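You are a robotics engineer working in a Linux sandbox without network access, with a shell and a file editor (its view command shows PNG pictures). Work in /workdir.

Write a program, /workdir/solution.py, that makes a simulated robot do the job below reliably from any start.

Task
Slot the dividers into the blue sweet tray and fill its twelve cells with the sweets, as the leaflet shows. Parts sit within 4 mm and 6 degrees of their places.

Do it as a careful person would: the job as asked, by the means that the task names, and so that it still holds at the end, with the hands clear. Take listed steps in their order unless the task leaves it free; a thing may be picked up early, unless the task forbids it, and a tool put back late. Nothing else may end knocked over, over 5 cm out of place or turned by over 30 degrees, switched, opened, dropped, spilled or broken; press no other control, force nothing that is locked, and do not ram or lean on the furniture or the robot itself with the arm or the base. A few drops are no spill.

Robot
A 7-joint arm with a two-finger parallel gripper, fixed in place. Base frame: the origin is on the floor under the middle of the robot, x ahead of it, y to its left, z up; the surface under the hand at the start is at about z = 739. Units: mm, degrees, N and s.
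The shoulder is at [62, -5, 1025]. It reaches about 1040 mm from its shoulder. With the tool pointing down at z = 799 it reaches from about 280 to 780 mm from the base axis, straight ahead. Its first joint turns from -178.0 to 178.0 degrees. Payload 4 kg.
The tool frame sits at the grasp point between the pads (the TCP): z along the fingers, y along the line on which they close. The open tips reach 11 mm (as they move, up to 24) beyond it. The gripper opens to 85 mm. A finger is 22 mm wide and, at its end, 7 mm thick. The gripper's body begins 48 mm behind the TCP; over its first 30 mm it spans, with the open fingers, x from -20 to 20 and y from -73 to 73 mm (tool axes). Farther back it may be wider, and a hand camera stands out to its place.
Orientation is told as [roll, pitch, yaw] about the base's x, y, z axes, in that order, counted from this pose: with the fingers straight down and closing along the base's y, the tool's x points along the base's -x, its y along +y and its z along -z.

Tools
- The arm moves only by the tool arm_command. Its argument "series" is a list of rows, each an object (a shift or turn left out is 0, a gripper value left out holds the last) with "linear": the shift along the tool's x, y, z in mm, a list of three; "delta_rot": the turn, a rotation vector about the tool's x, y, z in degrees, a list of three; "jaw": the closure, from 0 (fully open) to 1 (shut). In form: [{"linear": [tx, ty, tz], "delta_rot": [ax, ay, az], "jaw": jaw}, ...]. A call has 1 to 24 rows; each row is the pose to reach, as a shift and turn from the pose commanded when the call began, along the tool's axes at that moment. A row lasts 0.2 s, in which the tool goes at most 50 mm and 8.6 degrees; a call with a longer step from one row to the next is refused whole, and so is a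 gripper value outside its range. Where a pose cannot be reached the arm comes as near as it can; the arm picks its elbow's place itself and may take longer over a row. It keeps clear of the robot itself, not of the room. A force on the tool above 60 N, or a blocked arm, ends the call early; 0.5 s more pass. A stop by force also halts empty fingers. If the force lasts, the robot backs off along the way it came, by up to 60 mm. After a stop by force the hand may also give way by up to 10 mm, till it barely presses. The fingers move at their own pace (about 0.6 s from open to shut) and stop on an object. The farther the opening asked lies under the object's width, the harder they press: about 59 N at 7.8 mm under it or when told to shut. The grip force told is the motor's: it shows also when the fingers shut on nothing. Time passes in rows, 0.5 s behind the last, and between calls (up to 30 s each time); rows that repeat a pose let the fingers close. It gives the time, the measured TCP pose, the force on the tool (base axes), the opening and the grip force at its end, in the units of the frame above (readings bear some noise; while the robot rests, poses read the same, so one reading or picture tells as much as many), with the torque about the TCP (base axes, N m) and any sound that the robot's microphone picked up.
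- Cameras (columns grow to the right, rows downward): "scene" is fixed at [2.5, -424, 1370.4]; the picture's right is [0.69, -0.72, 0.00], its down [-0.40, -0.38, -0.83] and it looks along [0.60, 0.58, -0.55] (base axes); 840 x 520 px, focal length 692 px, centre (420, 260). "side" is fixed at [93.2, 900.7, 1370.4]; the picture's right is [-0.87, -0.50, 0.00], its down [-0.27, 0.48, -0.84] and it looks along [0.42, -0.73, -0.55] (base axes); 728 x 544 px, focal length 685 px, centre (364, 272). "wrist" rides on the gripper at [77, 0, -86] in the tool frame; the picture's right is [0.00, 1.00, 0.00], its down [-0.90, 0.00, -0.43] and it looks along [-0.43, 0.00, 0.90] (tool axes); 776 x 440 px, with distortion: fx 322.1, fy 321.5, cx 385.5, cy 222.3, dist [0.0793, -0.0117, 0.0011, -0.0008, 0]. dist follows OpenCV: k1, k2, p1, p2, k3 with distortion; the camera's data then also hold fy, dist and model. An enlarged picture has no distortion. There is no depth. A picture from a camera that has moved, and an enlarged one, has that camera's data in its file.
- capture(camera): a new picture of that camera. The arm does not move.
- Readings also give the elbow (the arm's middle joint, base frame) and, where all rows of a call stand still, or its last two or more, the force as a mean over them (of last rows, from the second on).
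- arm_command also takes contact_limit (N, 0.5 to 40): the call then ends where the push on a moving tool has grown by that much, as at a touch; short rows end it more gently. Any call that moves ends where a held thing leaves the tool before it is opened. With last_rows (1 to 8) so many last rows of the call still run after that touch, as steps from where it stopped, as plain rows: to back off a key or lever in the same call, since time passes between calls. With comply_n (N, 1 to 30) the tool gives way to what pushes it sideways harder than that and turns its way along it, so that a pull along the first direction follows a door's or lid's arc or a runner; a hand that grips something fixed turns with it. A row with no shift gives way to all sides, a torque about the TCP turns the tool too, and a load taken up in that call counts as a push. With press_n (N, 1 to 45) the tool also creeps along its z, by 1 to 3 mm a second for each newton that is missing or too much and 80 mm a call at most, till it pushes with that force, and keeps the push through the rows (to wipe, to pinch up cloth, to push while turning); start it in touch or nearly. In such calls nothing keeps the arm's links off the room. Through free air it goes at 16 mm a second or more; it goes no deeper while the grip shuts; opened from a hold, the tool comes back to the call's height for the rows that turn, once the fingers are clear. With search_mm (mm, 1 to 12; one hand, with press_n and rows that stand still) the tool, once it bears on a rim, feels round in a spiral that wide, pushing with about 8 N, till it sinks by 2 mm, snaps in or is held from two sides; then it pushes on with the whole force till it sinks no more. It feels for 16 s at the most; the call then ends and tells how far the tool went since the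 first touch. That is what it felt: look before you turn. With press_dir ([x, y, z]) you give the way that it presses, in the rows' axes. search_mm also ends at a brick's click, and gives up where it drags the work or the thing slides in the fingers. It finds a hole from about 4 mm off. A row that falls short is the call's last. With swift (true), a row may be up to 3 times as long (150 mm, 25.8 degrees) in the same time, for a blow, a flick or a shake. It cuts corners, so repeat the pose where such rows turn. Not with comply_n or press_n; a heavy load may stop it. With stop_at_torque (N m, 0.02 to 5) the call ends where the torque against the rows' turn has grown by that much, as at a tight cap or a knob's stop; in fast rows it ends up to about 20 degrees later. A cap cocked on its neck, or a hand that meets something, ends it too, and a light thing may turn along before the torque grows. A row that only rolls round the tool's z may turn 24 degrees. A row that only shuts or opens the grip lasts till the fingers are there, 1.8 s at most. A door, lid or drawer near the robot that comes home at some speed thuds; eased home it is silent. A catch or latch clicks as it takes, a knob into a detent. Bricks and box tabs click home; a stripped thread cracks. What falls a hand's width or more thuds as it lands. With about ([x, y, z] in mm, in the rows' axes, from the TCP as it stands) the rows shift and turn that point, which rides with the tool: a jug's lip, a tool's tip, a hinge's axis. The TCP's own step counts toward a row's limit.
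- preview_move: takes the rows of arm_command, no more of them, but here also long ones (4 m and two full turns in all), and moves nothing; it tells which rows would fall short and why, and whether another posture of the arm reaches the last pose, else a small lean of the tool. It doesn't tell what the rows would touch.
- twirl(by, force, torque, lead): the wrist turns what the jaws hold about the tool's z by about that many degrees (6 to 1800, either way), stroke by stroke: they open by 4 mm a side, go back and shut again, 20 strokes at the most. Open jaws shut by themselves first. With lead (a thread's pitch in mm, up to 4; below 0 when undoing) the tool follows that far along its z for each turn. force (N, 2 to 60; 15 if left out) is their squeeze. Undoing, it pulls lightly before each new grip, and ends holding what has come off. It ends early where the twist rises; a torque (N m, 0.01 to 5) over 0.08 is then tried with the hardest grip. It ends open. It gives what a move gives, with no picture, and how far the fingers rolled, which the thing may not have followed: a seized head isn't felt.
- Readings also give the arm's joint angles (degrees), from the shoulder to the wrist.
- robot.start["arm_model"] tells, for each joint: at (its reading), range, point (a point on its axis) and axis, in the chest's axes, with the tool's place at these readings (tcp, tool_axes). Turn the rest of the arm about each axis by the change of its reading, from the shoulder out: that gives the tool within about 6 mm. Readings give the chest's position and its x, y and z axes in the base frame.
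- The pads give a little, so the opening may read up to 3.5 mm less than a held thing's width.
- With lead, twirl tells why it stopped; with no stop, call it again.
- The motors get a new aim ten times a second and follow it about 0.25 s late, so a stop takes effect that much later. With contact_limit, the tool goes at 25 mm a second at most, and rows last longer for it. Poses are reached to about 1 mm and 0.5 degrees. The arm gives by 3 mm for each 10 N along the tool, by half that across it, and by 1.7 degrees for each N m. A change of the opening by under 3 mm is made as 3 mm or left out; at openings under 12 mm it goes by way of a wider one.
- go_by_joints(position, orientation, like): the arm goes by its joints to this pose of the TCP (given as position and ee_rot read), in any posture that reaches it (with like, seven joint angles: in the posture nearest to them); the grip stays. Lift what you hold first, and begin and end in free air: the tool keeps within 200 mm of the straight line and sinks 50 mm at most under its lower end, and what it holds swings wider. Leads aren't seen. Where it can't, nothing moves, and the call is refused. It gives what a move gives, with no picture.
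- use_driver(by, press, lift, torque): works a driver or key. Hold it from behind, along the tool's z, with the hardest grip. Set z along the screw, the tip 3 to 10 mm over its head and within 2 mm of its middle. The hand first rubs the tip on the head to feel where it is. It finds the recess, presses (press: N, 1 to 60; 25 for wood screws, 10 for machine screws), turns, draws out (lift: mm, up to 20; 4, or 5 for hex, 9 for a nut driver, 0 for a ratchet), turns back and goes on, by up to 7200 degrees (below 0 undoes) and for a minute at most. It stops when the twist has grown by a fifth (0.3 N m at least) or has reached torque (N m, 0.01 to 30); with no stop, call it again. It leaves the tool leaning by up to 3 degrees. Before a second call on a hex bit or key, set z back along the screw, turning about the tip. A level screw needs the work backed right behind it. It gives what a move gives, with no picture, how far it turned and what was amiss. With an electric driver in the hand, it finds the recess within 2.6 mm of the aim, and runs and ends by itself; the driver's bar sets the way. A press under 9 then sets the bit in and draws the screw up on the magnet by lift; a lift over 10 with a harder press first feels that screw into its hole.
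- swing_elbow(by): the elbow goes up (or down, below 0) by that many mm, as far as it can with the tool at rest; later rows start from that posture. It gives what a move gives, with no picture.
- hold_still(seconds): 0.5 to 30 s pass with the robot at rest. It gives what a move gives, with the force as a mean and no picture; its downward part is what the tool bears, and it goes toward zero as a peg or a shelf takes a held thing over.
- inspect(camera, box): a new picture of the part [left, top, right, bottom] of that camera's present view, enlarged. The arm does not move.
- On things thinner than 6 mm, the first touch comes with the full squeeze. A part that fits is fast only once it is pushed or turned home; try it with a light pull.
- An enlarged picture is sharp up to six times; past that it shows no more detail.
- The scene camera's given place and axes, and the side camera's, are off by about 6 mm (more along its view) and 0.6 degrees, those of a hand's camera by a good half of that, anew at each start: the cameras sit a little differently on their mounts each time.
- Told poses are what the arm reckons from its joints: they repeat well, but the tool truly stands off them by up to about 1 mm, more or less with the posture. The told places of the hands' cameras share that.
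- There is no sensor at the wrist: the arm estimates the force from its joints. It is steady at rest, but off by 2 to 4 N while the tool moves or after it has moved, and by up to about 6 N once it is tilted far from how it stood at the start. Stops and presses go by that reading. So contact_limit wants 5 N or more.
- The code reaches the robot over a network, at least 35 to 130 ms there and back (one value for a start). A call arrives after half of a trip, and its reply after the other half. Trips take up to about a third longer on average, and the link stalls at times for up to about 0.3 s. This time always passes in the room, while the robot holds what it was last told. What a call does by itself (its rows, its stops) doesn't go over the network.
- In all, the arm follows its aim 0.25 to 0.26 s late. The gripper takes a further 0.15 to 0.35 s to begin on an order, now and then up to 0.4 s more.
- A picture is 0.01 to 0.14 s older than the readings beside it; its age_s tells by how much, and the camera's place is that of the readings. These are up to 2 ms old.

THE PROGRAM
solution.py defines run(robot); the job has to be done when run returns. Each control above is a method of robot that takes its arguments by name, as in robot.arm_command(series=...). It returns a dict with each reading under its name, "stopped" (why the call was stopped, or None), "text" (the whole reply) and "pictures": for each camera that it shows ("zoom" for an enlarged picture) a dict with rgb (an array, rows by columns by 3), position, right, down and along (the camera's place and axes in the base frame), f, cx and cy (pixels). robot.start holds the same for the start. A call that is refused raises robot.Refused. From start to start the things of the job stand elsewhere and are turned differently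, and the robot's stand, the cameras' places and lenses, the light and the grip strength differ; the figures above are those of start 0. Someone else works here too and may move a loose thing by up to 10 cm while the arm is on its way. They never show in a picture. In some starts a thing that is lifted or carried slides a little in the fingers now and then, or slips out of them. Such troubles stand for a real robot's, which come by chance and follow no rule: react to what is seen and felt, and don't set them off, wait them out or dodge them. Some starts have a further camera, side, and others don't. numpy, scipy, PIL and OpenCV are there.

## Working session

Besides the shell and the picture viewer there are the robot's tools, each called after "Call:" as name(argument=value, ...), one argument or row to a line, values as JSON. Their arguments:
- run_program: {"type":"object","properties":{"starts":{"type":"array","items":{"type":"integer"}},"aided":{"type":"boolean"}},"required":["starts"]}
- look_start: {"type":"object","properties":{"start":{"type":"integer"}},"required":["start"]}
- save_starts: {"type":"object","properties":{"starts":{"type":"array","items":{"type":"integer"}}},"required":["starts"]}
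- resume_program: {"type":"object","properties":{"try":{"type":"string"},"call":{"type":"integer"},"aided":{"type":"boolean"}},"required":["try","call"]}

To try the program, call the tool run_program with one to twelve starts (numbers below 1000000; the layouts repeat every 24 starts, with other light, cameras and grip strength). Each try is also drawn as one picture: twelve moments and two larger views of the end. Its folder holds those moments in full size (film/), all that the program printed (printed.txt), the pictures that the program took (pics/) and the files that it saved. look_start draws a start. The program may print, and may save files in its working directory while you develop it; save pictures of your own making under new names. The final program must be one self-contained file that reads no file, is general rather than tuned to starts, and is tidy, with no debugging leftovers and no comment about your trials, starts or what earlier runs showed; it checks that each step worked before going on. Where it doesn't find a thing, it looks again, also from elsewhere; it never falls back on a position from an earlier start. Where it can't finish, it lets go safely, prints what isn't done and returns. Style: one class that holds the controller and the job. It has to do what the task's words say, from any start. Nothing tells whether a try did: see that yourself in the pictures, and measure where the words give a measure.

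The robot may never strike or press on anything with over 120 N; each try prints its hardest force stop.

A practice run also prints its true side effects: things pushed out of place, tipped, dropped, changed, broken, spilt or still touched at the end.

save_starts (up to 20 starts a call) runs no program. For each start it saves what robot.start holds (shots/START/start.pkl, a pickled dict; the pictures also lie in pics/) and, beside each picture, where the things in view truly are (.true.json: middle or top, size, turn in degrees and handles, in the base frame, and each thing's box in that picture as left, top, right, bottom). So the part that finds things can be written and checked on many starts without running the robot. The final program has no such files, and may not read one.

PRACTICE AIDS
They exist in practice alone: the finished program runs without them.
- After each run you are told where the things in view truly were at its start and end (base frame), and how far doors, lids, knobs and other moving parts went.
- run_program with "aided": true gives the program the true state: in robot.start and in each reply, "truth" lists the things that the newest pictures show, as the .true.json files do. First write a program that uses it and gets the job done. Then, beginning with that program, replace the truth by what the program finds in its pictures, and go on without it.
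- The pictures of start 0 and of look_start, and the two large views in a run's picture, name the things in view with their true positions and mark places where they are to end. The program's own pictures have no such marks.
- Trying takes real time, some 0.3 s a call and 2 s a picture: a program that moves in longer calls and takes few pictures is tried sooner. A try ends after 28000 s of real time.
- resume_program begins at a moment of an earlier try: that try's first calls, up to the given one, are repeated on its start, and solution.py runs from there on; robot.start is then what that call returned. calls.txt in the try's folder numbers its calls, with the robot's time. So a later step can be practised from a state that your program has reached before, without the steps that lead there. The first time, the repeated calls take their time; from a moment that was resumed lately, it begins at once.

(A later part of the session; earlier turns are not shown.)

```bash
cd /workdir; sed -n 1,320p dev/main.py
```

```text
"""Slots the dividers into the blue sweet tray and fills its cells as the leaflet shows.

Lengths are in mm and angles in degrees. A hand pose is [x, y, z, heading, lean, roll]: the
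heading is the side on which the wrist camera stands, the lean swings the fingertips toward
that side, and the roll tilts the line along which the jaws close.
"""
from itertools import product

import cv2
import numpy as np
from scipy import ndimage
from scipy.optimize import least_squares
from scipy.spatial import cKDTree
from scipy.spatial.transform import Rotation

UP = np.array([0.0, 0.0, 1.0])

# The robot.
SHOULDER = np.array([60.0, 0.0, 1025.0])
UPPER_ARM, FOREARM, WRIST_TO_TCP = 420.8, 314.4, 309.5
NEAREST, FARTHEST, LEAST_BEND, MOST_BEND = 262.0, 722.0, 13.0, 106.0
CAMERA = np.array([77.0, 0.0, -86.0])
WIDE_OPEN = 85.0
THIN_TIP = 6.0  # Only this much of a finger is thin enough to pass between a sweet and a divider.
ROUGH_TABLE = 739.0

# The tray, its dividers and their rack.
TRAY_HALF = np.array([125.0, 94.5])
TRAY_HEIGHT, TRAY_FLOOR, RIM_RADIUS, CELL = 30.0, 3.5, 1.3, 61.0
LONG, SHORT, PLATE_HEIGHT = 242.0, 181.0, 28.0
NOTCHES = {LONG: list(product((-CELL, 0, CELL), (-5, -11))), SHORT: list(product((-CELL / 2, CELL / 2), (5, 11)))}
GRID_TOP = TRAY_FLOOR + PLATE_HEIGHT
RACK, RACK_PITCH, RACK_TOP = (SHORT, SHORT, SHORT, LONG, LONG), 29.0, 33.0
RACK_HALF, RACK_FLOOR, COMB_WIDTH, COMB_TOP = (61.0, 70.0), 5.0, 17.0, 15.0

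# The leaflet: places in cell pitches to the right of and beyond the tray's middle, in order.
DIVIDERS = [(LONG, (0, 0.5)), (LONG, (0, -0.5)), (SHORT, (-1, 0)), (SHORT, (0, 0)), (SHORT, (1, 0))]
FILLING = {
    "tart": [(-1.5, 1), (1.5, 1), (-1.5, -1), (1.5, -1)],
    "square": [(-0.5, 1), (-1.5, 0), (1.5, 0), (0.5, -1)],
    "drop": [(0.5, 1), (-0.5, -1)],
    "ball": [(-0.5, 0), (0.5, 0)],
}

# The sweets: width, height of the widest part, how far below that the pads take them,
# and the openings that hold them gently and that let them go inside a cell.
WIDTH = {"tart": 44.0, "square": 35.0, "drop": 41.0, "ball": 39.6}
RIM = {"tart": 18.5, "square": 28.0, "drop": 14.3, "ball": 14.0}
OVERLAP = {"tart": 8.0, "square": 8.0, "drop": 4.0, "ball": 4.0}
HOLD = {"tart": 40.2, "square": 32.8, "drop": 38.8, "ball": 37.4}
LET_GO = {"tart": 46.0, "square": 39.0, "drop": 44.0, "ball": 43.0}
NUDGE_LEVEL = {"tart": 18.0, "square": 26.5, "drop": 22.0, "ball": 25.5}
SQUARE_HALF = 17.1
CARRY, RELAY_COST, NO_ROOM = 42.0, 50.0, 100.0
CROSSWISE = -10.0

# Colours are weights on the logarithms of red, green and blue.
BRIGHT, PALE, RED, PINK, VIOLET = (1 / 3, 1 / 3, 1 / 3), (-1, 0, 1), (1, -1, 0), (0.5, -1, 0.5), (0, -1, 1)
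GREEN, YELLOW = (-0.5, 1, -0.5), (0.5, 0.5, -0.3)
# A sweet's clearest outline from above: its colour, radius and height. The drop's is a thin line.
OUTLINES = {"tart": (PALE, 15.5, 18.0), "square": (PINK, SQUARE_HALF, 26.0),
            "drop": (YELLOW, 21.0, 14.3), "ball": (GREEN, 20.3, 14.0)}
# A sweet's marks: a colour, two radii to compare it on, and the contrasts that score 0 and 1.
MARKS = {
    "tart": [(PALE, 12, 17, 0.05, 0.4), (RED, 19.5, 12, 0, 0.15), (PALE, 11, None, -0.6, -0.25),
             (BRIGHT, 12, 18.5, 0, 0.15), (BRIGHT, 2, 13, -0.2, -0.05)],
    "square": [(VIOLET, 14, 27, 0, 0.12), (VIOLET, 11, None, -0.28, -0.06), (PINK, 13, None, -0.02, 0.04), (RED, 13, None, 0, 0.12),
               (BRIGHT, 4, 21, -0.2, 0.02), (BRIGHT, 13, None, 4.3, 4.8), (BRIGHT, 14, 3, -0.25, -0.1)],
    "drop": [(PINK, 11, 19.5, 0, 0.22), (BRIGHT, None, 14.5, -5.1, -4.7), (RED, 15, 20, -0.06, 0.1),
             (PINK, 5, 18, 0, 0.18), (BRIGHT, 5, 17.5, -0.25, 0.1), (RED, 9, None, 0.05, 0.25)],
    "ball": [(BRIGHT, 11, 18, 0.3, 0.7), (RED, 11, 17, -0.11, 0.08), (BRIGHT, 3, 18, 0.3, 0.7),
             (BRIGHT, 9, None, 4.2, 4.7)],
}


# ---------------------------------------------------------------- geometry

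def unit(angle):
    angle = np.radians(angle)
    return np.stack([np.cos(angle), np.sin(angle), np.zeros_like(angle)], -1)


def bearing(vector):
    return float(np.degrees(np.arctan2(vector[1], vector[0])))


def wrap(angle, period=360.0):
    return (angle + period / 2) % period - period / 2


def apart(a, b):
    return np.linalg.norm((np.asarray(a)[..., :2] - b[:2]), axis=-1)


def tool_axes(heading, lean, roll=0.0):
    return Rotation.from_euler("ZXY", [heading, roll, -lean], degrees=True).as_matrix() * [1, -1, -1]


def pose_of(position, axes):
    heading, roll, lean = Rotation.from_matrix(axes * [1, -1, -1]).as_euler("ZXY", degrees=True)
    out = bearing(position - SHOULDER)
    return np.r_[position, out + wrap(heading - out), -lean, roll]


def pose_at(point, heading, lean, spot, roll=0.0):
    """The hand pose that puts a spot, given in tool axes, at a point."""
    return np.r_[point - tool_axes(heading, lean, roll) @ spot, heading, lean, roll]


def pose_along(point, direction, spot, tilt=0.0):
    """The pose with a spot at a point, the tool's x in a direction and the fingers tilted about that."""
    y = unit(bearing(direction) - 90)
    axes = np.column_stack([direction, y, np.cross(direction, y)]) @ Rotation.from_euler("x", tilt, degrees=True).as_matrix()
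    return pose_of(point - axes @ spot, axes)


def shifted(pose, shift):
    return pose + np.r_[shift, 0, 0, 0]


def wrist_of(pose):
    return pose[:3] - WRIST_TO_TCP * tool_axes(*pose[3:])[:, 2] - SHOULDER


def wrist_bend(pose):
    """How much steeper the tool points than the forearm, with the elbow up."""
    wrist, tool = wrist_of(pose), tool_axes(*pose[3:])[:, 2]
    stretch, outward = np.linalg.norm(wrist), tool @ unit(bearing(wrist))
    forearm = np.arccos(np.clip((FOREARM ** 2 + stretch ** 2 - UPPER_ARM ** 2) / (2 * FOREARM * stretch), -1, 1))
    bend = np.arctan2(-tool[2], outward) - forearm + np.arcsin(wrist[2] / stretch)
    return np.degrees(min(bend, np.arccos(np.cos(bend) * min(np.hypot(tool[2], outward), 1))))


def beyond_reach(pose):
    stretch, bend = np.linalg.norm(wrist_of(pose)), wrist_bend(pose)
    return max(stretch - FARTHEST, NEAREST - stretch, 3 * (LEAST_BEND - bend), 12 * (bend - MOST_BEND), 0.0)


def strain(pose):
    """The cost of working at a pose, and just above it, close to the limits of the arm."""
    twist = abs(wrap(pose[3] - bearing(wrist_of(pose))))
    return (6 * max(beyond_reach(pose), beyond_reach(shifted(pose, 35 * UP))) + 0.4 * max(25 - wrist_bend(pose), 0)
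            + 0.06 * twist + 3 * max(twist - 115, 0))


def into_reach(pose, margin=8.0):
    """The pose, shifted level and with less lean where the arm could not take it otherwise."""
    for lean in np.linspace(pose[4], 0, 25):
        pose = np.r_[pose[:4], lean, pose[5]]
        wrist = wrist_of(pose)
        out = np.hypot(*wrist[:2])
        limits = np.sqrt(np.maximum(np.square([NEAREST + margin, FARTHEST - margin]) - wrist[2] ** 2, 0))
        reached = shifted(pose, unit(bearing(wrist)) * (np.clip(out, *limits) - out))
        if wrist_bend(reached) > LEAST_BEND + min(margin, 10) / 3:
            break
    return reached


def tip_reach(opening):
    return np.sqrt(57.15 ** 2 - (opening / 2 - 4.9) ** 2) - 32.7


def edge_in_hand(lean):
    """Where the middle of a held divider's top edge lies in tool axes."""
    return np.array([7 * np.sin(np.radians(lean)), 0, 14 - 7 * np.cos(np.radians(lean))])


def foot_in_hand(kind, lean):
    """Where a sweet's foot lies in tool axes when the lowest part of the pads holds its rim."""
    axes, tip = tool_axes(0, lean), tip_reach(HOLD[kind])
    pad = np.array([(x, 0, tip - z) for x in range(-11, 12) for z in range(16)]) @ axes.T
    level = pad[:, 2].min() + OVERLAP[kind] + 0.06 * abs(lean)
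    below = pad[pad[:, 2] < level, 0]
    return np.array([(below.min() + below.max()) / 2, 0, level - RIM[kind]]) @ axes


def span(sweet, pose):
    """A sweet's width between the jaws."""
    return WIDTH[sweet["kind"]] * (np.abs(unit(pose[3] - sweet["turn"])).sum() if sweet["kind"] == "square" else 1)


def clearance(pose, opening, points, load=None):
    """Least distance from the hand, and a sweet whose foot is at load, to any of the points."""
    w, tip = opening / 2, tip_reach(opening)
    boxes = np.array([[-11, w, tip - 38, 11, w + 7, tip], [-8, w, tip - 38, 8, w + 14, tip - THIN_TIP],
                      [-14, w, -45, 14, w + 15, tip - 37], [-10, w, -45, 10, w + 33, tip - 42],
                      [-20, 0, -80, 20, w / 2 + 53, -42], [-58, 0, -130, 40, 45, -78],
                      [40, 0, -115, 100, 30, -78], [-45, 0, -165, 75, 45, -125], [-60, 0, -380, 60, 60, -165]])
    axes = tool_axes(*pose[3:])
    points = points[apart(points, pose) < 300]
    local = (points - pose[:3]) @ axes
    local[:, 1] = np.abs(local[:, 1])
    gaps = np.maximum(np.maximum(boxes[:, :3] - local[:, None], local[:, None] - boxes[:, 3:]), 0)
    least = np.sqrt((gaps ** 2).sum(-1).min(initial=1e4))
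    if load is not None:
        foot = pose[:3] + axes @ load
        least = min(least, np.maximum(apart(points, foot) - 25, foot[2] - points[:, 2]).min(initial=100))
    return least


def crowding(room):
    """The cost of leaving the hand only so much room."""
    return 2 * max(12 - room, 0) + 30 * max(4 - room, 0)


def pinching(room):
    """The cost of so little room where there is no choice but to reach in."""
    return 4 * max(6 - room, 0) + NO_ROOM * (room < 1.5)


def cheapest(options, surcharge):
    """The (cost, choice) that is cheapest once a surcharge, which is slow to reckon, is added."""
    best = np.inf, None
    for cost, choice in sorted(options, key=lambda option: option[0]):
        if cost < best[0]:
            best = min(best, (cost + surcharge(choice), choice), key=lambda option: option[0])
    return best


def steps(route, stride):
    """Poses along a route, about a stride apart and all within reach."""
    def divided(route, stride, turn):
        for a, b in zip(route, route[1:]):
            count = int(max(np.linalg.norm((b - a)[:3]) / stride, np.linalg.norm((b - a)[3:]) / turn)) + 1
            yield from np.linspace(a, b, count + 1)[1:]

    inner = [into_reach(pose, -10) for pose in divided(route, stride, 6)][:-1]
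    return list(divided([route[0], *inner, route[-1]], 45, 8))


def grid(centre, heading, half, step):
    """Level grid of points; its rows follow each other along the heading."""
    right, ahead = (np.arange(-size, size + step / 2, step) for size in half)
    return centre + right[None, :, None] * unit(heading - 90.0) + ahead[:, None, None] * unit(heading)


def row(centre, direction, length):
    return grid(centre, direction, (0, length / 2), 2.0)[:, 0]


def frame(centre, heading, half):
    points = grid(centre, heading, half, 1.0)
    return np.vstack([points[0], points[-1], points[:, 0], points[:, -1]])[::4]


# ---------------------------------------------------------------- pictures

def project(view, points):
    local = (points - view["eye"]) @ view["axes"]
    depth = np.maximum(local[..., 2], 1e-3)
    x, y = local[..., 0] / depth, local[..., 1] / depth
    k1, k2, p1, p2, k3 = view["dist"]
    r2 = np.minimum(x * x + y * y, 2.5)
    radial = 1 + r2 * (k1 + r2 * (k2 + r2 * k3)) + 2 * np.clip(p1 * y + p2 * x, -0.05, 0.05)
    return np.stack([x * radial + p2 * r2, y * radial + p1 * r2], -1) * view["focal"] + view["centre"]


def sample(view, points):
    """The colours seen at points; NaN where they are out of view or behind the hand."""
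    pixels = np.clip(project(view, points), -9, 9999).astype(np.float32)
    rows = pixels.reshape(-1, pixels.shape[-2], 2)
    return cv2.remap(view["rgb"], rows, None, cv2.INTER_LINEAR, borderValue=(np.nan,) * 3).reshape(points.shape)


def make_view(picture, mount=np.zeros(6)):
    axes = Rotation.from_matrix(np.column_stack([picture[name] for name in ("right", "down", "along")]))
    return {"rgb": picture["rgb"].astype(np.float32),
            "eye": picture["position"] + axes.apply(mount[:3]),
            "axes": (axes * Rotation.from_rotvec(mount[3:], degrees=True)).as_matrix(),
            "focal": np.array([picture["f"], picture.get("fy", picture["f"])]),
            "centre": np.array([picture["cx"], picture["cy"]]) - 0.5,
            "dist": picture.get("dist", np.zeros(5))}


def blank_hand(view, position, axes, opening, margin):
    w, tip = opening / 2, tip_reach(opening)
    parts = ([(11, w, tip), (11, w + 7, tip), (8, w + 14, tip - THIN_TIP), (11, w, tip - 38), (11, w + 14, tip - 38)],
             [(14, w, tip - 36), (14, w + 29, tip - 36), (20, w / 2 + 56, -60), (20, 8, -60), (20, w, tip - 50)],
             [(20, 0, -49), (20, 40, -49), (20, 0, -60), (20, 40, -60)])
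    hidden = np.zeros(view["rgb"].shape[:2], np.uint8)
    for part in parts:
        for side in (-1, 1):
            corners = [(face * (x + margin), side * (y + dy), z + margin)
                       for x, y, z in part for face in (-1, 1) for dy in (-margin, margin)]
            pixels = project(view, position + np.array(corners) @ axes.T)
            cv2.fillConvexPoly(hidden, cv2.convexHull(pixels.round().astype(np.int32)), 1)
    view["rgb"][hidden > 0] = np.nan


def relief(views, table, heading):
    """Points on all that stands on the table, matched between views from one height."""
    eye, step = views[0]["eye"], 1.3
    lift = eye[2] - table
    points = grid(eye - lift * UP + 40 * unit(heading), heading, (330, 330), step)

    def detail(view):
        image = np.log(sample(view, points) + 25)
        return np.nan_to_num(cv2.GaussianBlur(image, (3, 3), 0.7) - cv2.GaussianBlur(image, (9, 9), 2.5))

    def power(a, b):
        return cv2.blur(cv2.transform(a * b, np.ones((1, 3))), (9, 9))

    first, others = detail(views[0]), [detail(view) for view in views[1:]]
    own = power(first, first)
    best, share = np.zeros_like(own), np.zeros_like(own)
    for parallax in np.arange(-0.75, 2.0, 0.02):
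        match = 1.0
        for view, image in zip(views[1:], others):
            base = (view["eye"] - eye) * parallax / step
            shift = np.float32([[1, 0, base @ unit(heading - 90.0)], [0, 1, base @ unit(heading)]])
            moved = cv2.warpAffine(image, shift, own.shape[::-1])
            match = np.minimum(match, 2 * power(first, moved) / (own + power(moved, moved) + 1e-4))
        share[match > best] = parallax / (1 + parallax)
        best = np.maximum(best, match)
    good = (best > 0.75) & (np.linalg.norm(first, axis=-1) > 0.08) & (share * lift > -15)
    return points[good] + (eye - points[good]) * share[good][:, None]


# ---------------------------------------------------------------- finding the tray
```

```bash
cd /workdir; sed -n 575,870p dev/main.py
```

```text
# ---------------------------------------------------------------- finding the sweets

def spot_sweets(view, centre, half, kinds, hidden=2, step=1.25):
    """(score, kind, point) of all that looks like a sweet on a level patch, best first."""
    points = grid(centre, 0.0, (half, half), step)
    size, pad = len(points), int(30 / step)
    image = np.log(sample(view, grid(centre, 0.0, (half + pad * step,) * 2, step)) + 8)
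    image = cv2.GaussianBlur(image, (3, 3), 0.8 / step)

    def ring(channel, radius):
        if radius is None:
            return 0
        shifts = pad + np.round(radius / step * unit(np.arange(0, 360, 22.5))[:, :2]).astype(int)
        return np.stack([channel[i:i + size, j:j + size] for i, j in shifts], -1)

    found = []
    for kind in kinds:
        marks = []
        for colour, radius, other, least, full in MARKS[kind]:
            channel = image @ np.float32(colour)
            contrast = np.sort(ring(channel, radius) - ring(channel, other), -1)
            mark = (contrast[..., 1:6].mean(-1) - least) / (full - least)
            marks.append(np.where(np.isnan(contrast[..., -1 - hidden]), 0, mark))
        score = np.minimum(np.min(marks, 0), 1) + 0.1 * marks[0]
        peaks = (score > 0.2) & (score == ndimage.maximum_filter(score, int(30 / step)))
        found += [(float(value), kind, point) for value, point in zip(score[peaks], points[peaks])]
    return sorted(found, key=lambda sweet: -sweet[0])


def fit_round(view, centre, kind):
    """Middle, radius, roughness and turn of a round sweet's outline on the level of centre."""
    colour, radius, _ = OUTLINES[kind]
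    spokes, order = unit(np.arange(0, 360, 2.5)), 2 if kind == "drop" else 1
    for reach in (4.5, 2.0):
        radii = radius + np.arange(-reach - 2, reach + 2, 0.2)
        channel = np.log(sample(view, centre + spokes[:, None] * radii[:, None]) + 25) @ np.float32(colour)
        channel -= channel[:, :1]
        fall = -ndimage.gaussian_filter1d(channel, 3, order=order, truncate=3.3)[:, 10:-10]
        seen = ~np.isnan(fall).any(1)
        if seen.sum() < 30:
            return centre, radius, np.inf, 0.0
        found = radii[10 + fall[seen].argmax(1)] - radius
        design = np.c_[spokes[seen, :2], np.ones(seen.sum())]
        fit = least_squares(lambda x: design @ x - found, np.zeros(3), loss="cauchy", f_scale=0.8)
        centre, radius = centre + [*fit.x[:2], 0], radius + fit.x[2]
    return centre, radius, np.median(np.abs(fit.fun)), 0.0


def tint(rgb):
    light = np.log(rgb + 25)
    return light - light.mean(-1, keepdims=True)


def fit_square(view, centre, turn=None):
    """Middle, half width, roughness and turn of a square's top, from the edges whose sides are hidden."""
    spots = np.arange(-12, 12.1)
    own = np.median(tint(np.nan_to_num(sample(view, grid(centre, 0.0, (8, 8), 2.0)))), (0, 1))

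    def edges(turn, reach):
        normals = unit(turn + 90.0 * np.arange(4))
        normals = normals[normals @ (view["eye"] - centre) < SQUARE_HALF + 2]
        offsets = np.arange(-reach - 2, reach + 2, 0.2)
        out = (SQUARE_HALF + offsets)[:, None] * normals[:, None, None]
        rgb = sample(view, centre + out + spots[:, None, None] * np.cross(UP, normals)[:, None, None])
        unlike = np.linalg.norm(tint(rgb) - own, axis=-1)
        change = ndimage.gaussian_filter(rgb, (0, 1, 3, 0), order=(0, 0, 1, 0), mode="nearest", truncate=2.5)
        weight = np.minimum(unlike[..., 20:] / 0.08, 1) / (1 + (unlike[..., :-20] / 0.25) ** 4)
        weight *= unlike[..., 20:].max(-1, keepdims=True) > 0
        return normals, offsets[10:-10], np.nan_to_num(np.linalg.norm(change, axis=-1)[..., 10:-10] * weight)

    if turn is None:
        turn = max(np.arange(0, 90, 4.0), key=lambda turn: np.sqrt(edges(turn, 6)[2]).mean(1).max(1).mean())
    for reach in (6.0, 2.0):
        normals, offsets, rise = edges(turn, reach)
        seen = (rise.max(2) > 0.2 * np.percentile(rise.max(2), 80)).ravel()
        if seen.sum() < 18:
            return centre, SQUARE_HALF, np.inf, turn
        design = np.c_[np.repeat(normals[:, :2], len(spots), 0), np.tile(-np.radians(spots), len(normals)), np.ones(len(seen))]
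        found = offsets[rise.argmax(2)].ravel()
        fit = least_squares(lambda x: np.r_[(design @ x - found)[seen], x * [0.1, 0.1, 0.1, 1]], np.zeros(4),
                            loss="soft_l1", f_scale=0.3)
        centre, turn = centre + [*fit.x[:2], 0], turn + fit.x[2]
    return centre, SQUARE_HALF + fit.x[3], np.median(np.abs(fit.fun)), turn


def measure(view, kind, foot, turn=None):
    """Foot and turn of the upright sweet within a few mm of a foot, or None."""
    _, radius, height = OUTLINES[kind]
    centre = foot + height * UP
    centre, size, roughness, turn = fit_square(view, centre, turn) if kind == "square" else fit_round(view, centre, kind)
    if roughness > 0.7 or abs(size / radius - 1) > 0.09 or apart(centre, foot) > 8:
        return None
    return centre - height * UP, turn


def locate(view, kind, foot, half):
    """Foot and turn of the upright sweet on a patch round a foot, or None."""
    spots = spot_sweets(view, foot + 20 * UP, half, [kind], 4, 1.0)
    return measure(view, kind, spots[0][2] - 20 * UP) if spots else None


# ---------------------------------------------------------------- the controller and the job

class TrayFiller:
    def __init__(self, robot):
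        self.robot = robot
        self.reading = robot.start
        self.aim = self.hand()
        self.pose = pose_of(*self.hand())
        self.opening = WIDE_OPEN
        self.mount = np.zeros(6)
        self.tray = None
        self.side = 1
        self.rack = None
        self.slot = len(RACK)
        self.slotted = []
        self.sweets = []
        self.clutter = np.zeros((0, 3))
        self.held = None
        self.load = None
        self.tried = []
        self.empty_cells = {kind: list(cells) for kind, cells in FILLING.items()}

    # ------------------------------------------------------------ moving

    def hand(self):
        """Measured position and axes of the tool."""
        turn = Rotation.from_euler("xyz", self.reading["ee_rot"], degrees=True)
        return np.array(self.reading["position"], float), turn.as_matrix() * [-1, 1, -1]

    def move(self, *route, opening=None, stride=36.0, touch=None):
        """Takes the hand along the route; False if it was stopped or fell short."""
        poses = steps([self.pose, *route], stride) + [route[-1]] * (1 if opening is None else 4)
        options = {} if touch is None else {"contact_limit": touch}
        jaw = {} if opening is None else {"jaw": 1 - opening / WIDE_OPEN}
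        self.opening = self.opening if opening is None else opening
        for first in range(0, len(poses), 24):
            (origin, axes), part = self.aim, poses[first:first + 24]
            rows = [{"linear": ((pose[:3] - origin) @ axes).tolist(), **jaw,
                     "delta_rot": Rotation.from_matrix(axes.T @ tool_axes(*pose[3:])).as_rotvec(degrees=True).tolist()}
                    for pose in part]
            self.reading = self.robot.arm_command(series=rows, **options)
            if self.arrived(part[-1]):
                continue
            if "left the tool" not in (self.reading["stopped"] or "") or (self.held and not self.holding()):
                return False
            reached = np.linalg.norm(np.array(part) - self.pose, axis=1).argmin()
            return self.move(*poses[min(first + reached + 1, len(poses) - 1):], stride=stride + 9, touch=touch)
        return True

    def arrived(self, pose):
        """Keeps track of the commanded pose, from which the next rows count."""
        (position, axes), wanted = self.hand(), tool_axes(*pose[3:])
        miss, twist = position - pose[:3], Rotation.from_matrix(axes @ wanted.T).as_rotvec()
        if self.reading["stopped"] or np.linalg.norm(miss) > 4 or np.linalg.norm(twist) > 0.04:
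            self.aim, self.pose = self.hand(), pose_of(*self.hand())
            return False
        self.aim, self.pose = (pose[:3] + 0.3 * miss, Rotation.from_rotvec(0.2 * twist).as_matrix() @ wanted), pose
        return True

    def grip(self, opening):
        self.opening = opening
        for _ in range(2):
            self.reading = self.robot.arm_command(series=[{"jaw": 1 - opening / WIDE_OPEN}])
            if not self.reading["stopped"]:
                return
            self.arrived(self.pose)

    def rise(self, height, **options):
        """Lifts the fingertips straight up to a height over the table."""
        corner = np.array([11, self.opening / 2 + 7, tip_reach(self.opening)])
        tips = self.pose[2] - np.abs(tool_axes(*self.pose[3:])[2]) @ corner - self.tray[2]
        return tips > height - 3 or self.move(shifted(self.pose, (height - tips) * UP), **options)

    def take_posture(self, out):
        """Brings the arm, elbow up and camera outward, to a pose well above the table."""
        pose = np.r_[SHOULDER + 430 * unit(out) + 20 * UP, out, 0, 0]
        turn = Rotation.from_matrix(tool_axes(out, 0) * [-1, 1, -1]).as_euler("xyz", degrees=True)
        try:
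            self.reading = self.robot.go_by_joints(position=pose[:3].tolist(), orientation=turn.tolist(),
                                                   like=[out, 15, 0, 90, 0, 75, 0])
            self.arrived(pose)
        except self.robot.Refused:
            wrist_turn = self.reading["joint angles"][6]
            self.pose[3] = out + wrist_turn + wrap(self.pose[3] - out - wrist_turn)
            self.move(pose)

    def travel(self, goal, opening=None):
        """Moves through free air round all that is tall; False if a held thing was lost."""
        tall = self.clutter[self.clutter[:, 2] > self.tray[2] + 36]
        widest, held = max(self.opening, opening or 0), self.held
        if abs(self.reading["joint angles"][2]) > 45 and not held:
            self.reading = self.robot.swing_elbow(by=200)
            self.arrived(self.pose)

        def room(poses):
            return min(clearance(pose, widest, tall, self.load) for pose in poses)

        for _ in range(2):
            enough = min(20, room([self.pose, goal]) - 2)
            shifts = [up * UP - back * unit(self.tray[3]) for up in (0, 50, 120) for back in (0, 60, 130)]
            routes = [[goal]] + [[into_reach(shifted(pose, shift)) for pose in (self.pose, goal)] + [goal]
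                                 for shift in shifts[1:]]
            route = routes[0]
            if room(steps([self.pose, goal], 20)) < enough:
                route = max(routes, key=lambda route: min(room(steps([self.pose, *route], 20)), enough))
            if self.move(*route, opening=opening, stride=24 if held else 36):
                return True
            if held and not self.held:
                return False
            self.move(into_reach(shifted(self.pose, 120 * UP - 80 * unit(self.tray[3])), 40))
            self.take_posture(bearing(goal[:3] - SHOULDER))
        raise RuntimeError("the arm does not get to where it has to work")

    # ------------------------------------------------------------ looking

    def view_of(self, picture):
        view = make_view(picture, self.mount)
        blank_hand(view, *self.hand(), self.reading["opening"], 1.0 if self.mount.any() else 6.0)
        return view

    def look(self):
        return self.view_of(self.robot.capture(camera="wrist")["pictures"]["wrist"])

    def look_from(self, eye, heading, lean=25.0):
        opening = WIDE_OPEN if self.opening < WIDE_OPEN and not self.held else None
        while lean > 0 and wrist_bend(pose_at(eye, heading, lean, CAMERA)) < LEAST_BEND + 5:
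            lean -= 1
        self.travel(into_reach(pose_at(eye, heading, lean, CAMERA)), opening)
        return self.look()

    def look_down(self, point, heading):
        """A close view from as nearly straight above a point as reach and room allow."""
        options = []
        for turn, lean, back in product((0, -30, 30, -60, 60), (5, 15, 25, 35, 45), (0, 35, 70)):
            pose = into_reach(pose_at(point + 205 * UP - back * unit(self.tray[3]), heading + turn, lean, CAMERA))
            aside = apart(pose[:3] + tool_axes(*pose[3:]) @ CAMERA, point)
            options.append((aside + 0.2 * abs(turn) + 0.2 * abs(lean - 22) + strain(pose), pose))
        self.travel(cheapest(options, lambda pose: 3 * crowding(clearance(pose, WIDE_OPEN, self.clutter) - 10))[1], WIDE_OPEN)
        return self.look()

    def in_tray(self, right, ahead, up):
        return self.tray[:3] + right * unit(self.tray[3] - 90) + ahead * unit(self.tray[3]) + up * UP

    def tray_coordinates(self, points):
        return (points - self.tray[:3]) @ np.array([unit(self.tray[3] - 90), unit(self.tray[3]), UP]).T

    def find_tray(self):
        """Finds the tray and returns a view from straight above it."""
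        def guesses():
            if self.tray is not None:
                yield self.tray
            for camera in self.robot.start["pictures"]:
                yield spot_tray(make_view(self.robot.capture(camera=camera)["pictures"][camera]), table)
            for out in (0.0, 35.0, 70.0, -35.0):
                yield np.r_[(SHOULDER + 580 * unit(out))[:2], table, out]

        table = self.tray[2] if self.mount.any() else ROUGH_TABLE
        for guess in guesses():
            if guess is not None and self.tray is None:
                self.take_posture(bearing(guess[:3] - SHOULDER))
            for _ in range(3):
                if guess is None:
                    break
                self.tray = guess
                view = self.look_from(self.in_tray(0, -50, 320), guess[3])
                guess = spot_tray(view, table)
                fit = fit_tray(view, self.tray if guess is None else guess, 14, not self.mount.any())
                if fit and len(set(fit[2])) == 4 and apart(fit[0], self.tray) < 25:
                    self.tray = fit[0]
                    return view
        raise RuntimeError("the tray was not found")

    def calibrate(self):
        """Measures the tray, the table's height and how the wrist camera sits on its mount."""
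        views = [self.find_tray()]
        side = self.side = 1 if wrap(bearing(self.tray[:3] - SHOULDER) - self.tray[3]) > 0 else -1
        for eye, turn, lean in (((-30 * side, -40, 320), -90 * side, 25), ((0, 45, 260), 0, 5),
                                ((90 * side, -30, 260), 90 * side, 42), ((30 * side, -40, 320), 90 * side, 25)):
            views.append(self.look_from(self.in_tray(*eye), self.tray[3] + turn, lean))
        fits = [fit_tray(view, self.tray, 14, True) for view in views]
        if sum(fit is not None for fit in fits) < 5:
            return False
        self.tray, self.mount = solve_mount(views, fits)
        return True

    def track_tray(self, view):
        """Follows the tray in a close view; False if it had to be looked for from above."""
        fit = fit_tray(view, self.tray, 8)
        if fit is None:
            self.find_tray()
            return False
        self.tray = np.r_[fit[0][:2], self.tray[2], fit[0][3]]
        return True

    # ------------------------------------------------------------ dividers
```

```bash
cd /workdir; sed -n 1160,1451p dev/main.py
```

```text
            self.release(max(self.opening + 9, 16) if self.held else self.opening)
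        raise RuntimeError("a divider that has fallen could not be picked up")

    # ------------------------------------------------------------ sweets

    def survey(self):
        """Maps the loose sweets and all else that stands on the table."""
        self.rise(60)
        sightings, cloud = [], []
        right, ahead = unit(self.tray[3] - 90), unit(self.tray[3])
        for side, depth, lean in ((1, -200, 10), (1, 0, 33), (-1, 0, 33), (-1, -200, 10)):
            pose = into_reach(pose_at(self.in_tray(250 * side, depth, 360), self.tray[3], lean, CAMERA), 45)
            views = []
            for shift in (-55 * side * right, 0 * UP, (45 if depth else -45) * ahead):
                self.travel(shifted(pose, shift), WIDE_OPEN if self.opening < WIDE_OPEN else None)
                views.append(self.look())
                below = np.r_[views[-1]["eye"][:2], self.tray[2] + 20]
                sightings += spot_sweets(views[-1], below, 220, MARKS)
            points, eye = relief([views[1], views[0], views[2]], self.tray[2], self.tray[3]), views[1]["eye"]
            behind = eye + (points - eye) * (eye[2] - self.tray[2] - TRAY_HEIGHT) / (eye[2] - points[:, 2:])
            cloud.append(points[~self.over_tray(behind, 6)])
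        self.sweets = []
        for score, kind, point in sorted(sightings, key=lambda sighting: (sighting[1] == "square") - sighting[0]):
            alike = [other for _, sort, other in sightings if sort == kind and apart(other, point) < 12]
            if score > 0.45 and len(alike) > 1:
                self.note_sweet(kind, np.median(alike, 0) - 20 * UP)
        cloud = np.vstack(cloud)
        cloud = cloud[(cKDTree(cloud).query_ball_point(cloud, 10, return_length=True) > 20) & ~self.over_tray(cloud, 6)]
        for sweet in self.sweets:
            cloud = cloud[apart(cloud, sweet["foot"]) > 31]
        cloud[:, 2] = np.maximum(cloud[:, 2] - self.tray[2], 8)
        leaflets = cloud[cloud[:, 2] > np.where(self.tray_coordinates(cloud)[:, 1] > 100, 60, 100)]
        cloud = np.vstack([cloud] + [leaflets + up * (UP + 0.45 * ahead) for up in range(20, 200, 20)])
        cloud = np.unique(np.round(cloud / 4), axis=0) * 4
        cloud = np.vstack([cloud - down * UP for down in (0, 15, 30, 45)])
        cloud = cloud[(cloud[:, 2] > 0) & (cloud[:, 2] < 300)]
        self.clutter = cloud[np.unique(np.round(cloud / 7), axis=0, return_index=True)[1]] + self.tray[2] * UP

    def note_sweet(self, kind, foot):
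        missing = len(self.empty_cells[kind]) - sum(sweet["kind"] == kind for sweet in self.sweets)
        if missing > 0 and not self.over_tray(foot) and all(apart(sweet["foot"], foot) > 25 for sweet in self.sweets):
            self.sweets.append({"kind": kind, "foot": foot, "turn": 0.0})

    def over_tray(self, points, margin=0.0):
        return (np.abs(self.tray_coordinates(points)[..., :2]) < TRAY_HALF + margin).all(-1)

    def obstacles(self, sweet):
        """Points on all that the hand has to miss as it takes this sweet."""
        points = [self.clutter]
        for height in (8, 20, 31):
            points.append(frame(self.in_tray(0, 0, height), self.tray[3], TRAY_HALF))
            points += [other["foot"] + height * UP + 23 * unit(np.arange(0, 360, 15.0))
                       for other in self.sweets if other is not sweet]
        return np.vstack(points)

    def place_of(self, cell, height=TRAY_FLOOR):
        return self.in_tray(*CELL * np.array(cell), height)

    def cell_pose(self, cell, turn, lean, foot):
        """The pose that holds a sweet over its place, as deep in the cell as the fingers go."""
        pose = pose_at(self.place_of(cell), self.tray[3] + turn, lean, foot)
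        shoulder = np.array([-7.4 * np.sign(lean), 0, tip_reach(40) - THIN_TIP])
        pose[2] = pose_at(self.place_of(cell, GRID_TOP + 1.5), 0, lean, shoulder)[2]
        return pose

    def plan_placing(self, kind, cell, lean, heading=None):
        """The cost of the best way into a cell at this lean, and its turn against the tray."""
        options = []
        for turn in (0, -90, 90) if kind == "square" else (-45, 45, -135, 135):
            pose = self.cell_pose(cell, turn, lean, foot_in_hand(kind, lean))
            swing = 0 if heading is None else abs(pose[3] - heading)
            options.append((strain(pose) + crowding(clearance(pose, LET_GO[kind], self.clutter)) + 0.06 * swing, turn))
        return min(options)

    def plan_grasp(self, sweet, cell):
        """The pose that takes a sweet with most room, if possible so that it can go on to the cell."""
        kind, foot = sweet["kind"], sweet["foot"]
        points, out = self.obstacles(sweet), bearing(foot - SHOULDER)
        points = points[apart(points, foot) < 300]
        options = []
        for lean in range(-10, 56, 5):
            spot, placing = foot_in_hand(kind, lean), min(self.plan_placing(kind, cell, lean)[0], RELAY_COST)
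            for heading in out + np.arange(-90, 91, 15.0) + wrap(sweet["turn"] - out, 15):
                pose = pose_at(foot, heading, lean, spot)
                if beyond_reach(pose) < 9:
                    options.append((strain(pose) + 0.4 * abs(lean - 8) + placing + 3 * (span(sweet, pose) - WIDTH[kind]), pose))
        if not options:
            raise RuntimeError(f"a {kind} lies out of reach")
        return cheapest(options, lambda pose: crowding(
            min(clearance(shifted(pose, up * UP), span(sweet, pose) + 10, points) for up in (0, 40))))[1]

    def tries_at(self, sweet):
        return sum(apart(foot, sweet["foot"]) < 20 for foot in self.tried)

    def choose_sweet(self, kind, cell):
        """The loose sweet that is handiest for a cell, freshly measured, or None if it has gone."""
        def cost(sweet):
            return apart(sweet["foot"], self.place_of(cell)) + 500 * self.tries_at(sweet)

        sweet = min((sweet for sweet in self.sweets if sweet["kind"] == kind), key=cost, default=None)
        if sweet is None:
            return None
        self.tried.append(sweet["foot"])
        view = self.look_down(sweet["foot"], bearing(sweet["foot"] - SHOULDER))
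        found = locate(view, kind, sweet["foot"], 15)
        if found is None:
            return None
        sweet["foot"], sweet["turn"] = found
        for score, other, point in spot_sweets(view, sweet["foot"] + 20 * UP, 100, MARKS):
            if score > 0.8:
                self.note_sweet(other, point - 20 * UP)
        return sweet

    def take_sweet(self, sweet, cell):
        """Lifts a sweet off the table; False if it is not in the hand afterward."""
        kind, pose = sweet["kind"], self.plan_grasp(sweet, cell)
        self.travel(shifted(pose, (40 + OVERLAP[kind] - RIM[kind]) * UP), opening=span(sweet, pose) + 10)
        if not self.move(pose, touch=6, stride=5):
            return False
        found = measure(self.look(), kind, sweet["foot"], sweet["turn"])
        if (found is None or apart(found[0], sweet["foot"]) > 4) and self.tries_at(sweet) < 2:
            return False
        for opening in np.arange(HOLD[kind] - 1.2 * min(self.tries_at(sweet) - 1, 3), span(sweet, pose) + 4, 3.2)[::-1]:
            self.grip(opening)
            if self.squeezing():
                break
        self.reading = self.robot.hold_still(seconds=2.5)
        self.held, self.load = kind, foot_in_hand(kind, pose[4])
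        return self.move(shifted(pose, CARRY * UP), stride=10) and self.holding()

    def squeezing(self):
        return self.reading["grasp_force"] > 3 and self.reading["opening"] > self.opening + 1

    def follow_load(self, view):
        """Follows a sweet that slides along the pads; False if it is not seen between them."""
        position, axes = self.hand()
        foot = position + axes @ self.load
        found = measure(view, self.held, foot, self.pose[3])
        if found:
            ray = found[0] + OUTLINES[self.held][2] * UP - view["eye"]
            slid = found[0] - foot
            self.load = self.load + (slid - ray * (slid @ ray) / (ray @ ray)) @ axes * [1, 0, 1]
        return found is not None

    def holding(self, view=None):
        """Whether the load is still in the hand. A tart is too soft to be felt."""
        if self.held == "divider":
            there = self.reading["opening"] > 1.2 and self.reading["grasp_force"] > 1.5
        else:
            seen = self.follow_load(view or self.look())
            there = self.reading["grasp_force"] > 1.5 or (seen and self.held == "tart")
        if not there:
            self.held = self.load = None
        return there

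    def set_down(self, sweet):
        """Sets the held sweet on a free spot in easy reach, where it can be taken anew."""
        points, lean = self.obstacles(sweet), self.pose[4]
        options = []
        for foot in grid(self.in_tray(0, -90, 0), self.tray[3], (320, 140), 20.0).reshape(-1, 3):
            if not self.over_tray(foot, 30) and apart(foot, self.pose) < 350:
                for turn in (-80, -40, 0, 40, 80):
                    pose = pose_at(foot, bearing(foot - SHOULDER) + turn, lean, self.load)
                    options.append((strain(pose) + 0.3 * max(apart(foot, SHOULDER) - 720, 0) + 0.04 * apart(foot, self.pose), pose))
        pose = cheapest(options, lambda pose: crowding(clearance(pose, self.opening + 14, points, self.load) - 8))[1]
        sweet["foot"] = pose[:3] + tool_axes(*pose[3:]) @ self.load
        if self.travel(shifted(pose, CARRY * UP)):
            self.move(shifted(pose, UP), touch=6, stride=5)
        self.release(self.opening + 14)

    def release(self, opening):
        self.held = self.load = None
        self.grip(opening)
        self.rise(50, stride=10)

    def carry_to(self, kind, cell, lean):
        """Brings the held sweet over its cell, with the camera inside the rim; False if it was lost."""
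        turn = self.plan_placing(kind, cell, lean, self.pose[3])[1]
        pose = pose_at(self.place_of(cell, CARRY), self.tray[3] + turn, lean, self.load)
        right, ahead, _ = self.tray_coordinates(pose[:3] + tool_axes(*pose[3:]) @ CAMERA)
        inside = np.clip([right, ahead], 20 - TRAY_HALF, TRAY_HALF - 20)
        return self.travel(into_reach(shifted(pose, self.in_tray(*inside, 0) - self.in_tray(right, ahead, 0)), -5))

    def put_sweet(self, kind, cell):
        """Lets the held sweet down into its cell; False if it was lost or the way down is blocked."""
        lean = self.pose[4]
        for again in (False, True):
            if not self.carry_to(kind, cell, lean):
                return False
            view = self.look()
            if not self.holding(view):
                return False
            if again or self.track_tray(view):
                break
        turn = 45 * round((self.pose[3] - self.tray[3]) / 45)
        pose = self.cell_pose(cell, turn, lean, self.load)
        if not self.move(np.r_[pose[:2], self.pose[2] - 4, pose[3:]], stride=12):
            return False
        for _ in range(2):
            self.move(pose, touch=6, stride=5)
            if not self.held or self.hand()[0][2] > pose[2] + 4:
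                return False
            self.follow_load(self.look())
            pose = self.cell_pose(cell, turn, lean, self.load)
            if apart(pose, self.hand()[0]) < 1.2:
                break
        self.release(LET_GO[kind])
        return True

    def nudge(self, kind, foot, target):
        """Slides a sweet inside its cell with the fingertips on its top."""
        heading = self.tray[3] + wrap(bearing(target - foot) + 90 - self.tray[3], 180)
        top, tips = foot + NUDGE_LEVEL[kind] * UP, np.array([0, 0, tip_reach(18)])
        options = [pose_at(top, turned, lean, tips - [9 * np.sign(lean), 0, 0])
                   for turned in (heading, self.tray[3]) for lean in range(0, 36, 5)]
        pose = min(options, key=lambda pose: strain(pose) + pose[4] + 0.1 * abs(pose[3] - heading))
        self.travel(shifted(pose, 20 * UP), opening=18)
        self.move(pose, touch=5, stride=2)
        self.move(shifted(self.pose, target - foot), stride=2)
        self.rise(50, stride=10)

    def settle(self, kind, cell):
        """Checks that the sweet sits in its place and centres it if need be; False if it is not there."""
        for _ in range(5):
            view = self.look_down(self.place_of(cell, 0), self.pose[3])
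            if not self.track_tray(view):
                view = self.look_down(self.place_of(cell, 0), self.tray[3])
            content = self.cell_content(view, cell)
            if content is None:
                return False
            found = measure(view, kind, content)
            if found is None:
                break
            if self.well_placed(kind, cell, *found):
                return True
            self.nudge(kind, found[0], self.place_of(cell))
        raise RuntimeError(f"a {kind} does not sit in the middle of its cell")

    def cell_content(self, view, cell):
        """The point under the middle of what hides a cell's blue floor, or None if the cell is empty."""
        floor = grid(self.place_of(cell), self.tray[3], (27, 27), 1.0)
        on_floor, on_top = (blueness(sample(view, floor + up * UP)) for up in (0, 21))
        level = 0.5 * np.nanpercentile([on_floor, on_top], 90)
        mouth = self.tray_coordinates(floor + (view["eye"] - floor) * PLATE_HEIGHT / (view["eye"] - floor)[..., 2:])
        in_sight = (np.abs(mouth[..., :2] - CELL * np.array(cell)) < 27).all(-1)
        if np.sum((on_floor < level) & in_sight) < 250:
            return None
        depth = ndimage.distance_transform_edt(np.pad(ndimage.median_filter(on_top < level, 5), 1))[1:-1, 1:-1]
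        return floor[depth > depth.max() - 1].mean(0)

    def well_placed(self, kind, cell, foot, turn):
        return apart(foot, self.place_of(cell)) < 2.8 and (kind != "square" or abs(wrap(turn - self.tray[3], 90)) < 4.5)

    def fill(self, kind, cell):
        for attempt in range(1, 9):
            sweet = self.choose_sweet(kind, cell)
            if sweet and self.take_sweet(sweet, cell):
                if self.opening > HOLD[kind] or self.plan_placing(kind, cell, self.pose[4])[0] > RELAY_COST * attempt:
                    self.set_down(sweet)
                    continue
                self.sweets = [other for other in self.sweets if other is not sweet]
                if not self.put_sweet(kind, cell) and self.held:
                    self.rise(CARRY + 12)
                    self.set_down(sweet)
                self.rise(50)
                if self.settle(kind, cell):
                    self.empty_cells[kind].remove(cell)
                    return
            elif sweet:
                self.release(self.opening + 12)
            self.survey()
        raise RuntimeError(f"a {kind} could not be put in its cell")

    # ------------------------------------------------------------ the job

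    def run(self):
        try:
            if not any(self.calibrate() for _ in range(3)):
                raise RuntimeError("the tray could not be measured")
            for length, place in DIVIDERS:
                self.slot_divider(length, (self.side * place[0], place[1]))
            self.survey()
            for kind, cells in FILLING.items():
                for cell in cells:
                    self.fill(kind, cell)
            self.find_tray()
        except (RuntimeError, self.robot.Refused) as trouble:
            print("Not done:", trouble)


def run(robot):
    TrayFiller(robot).run()
```

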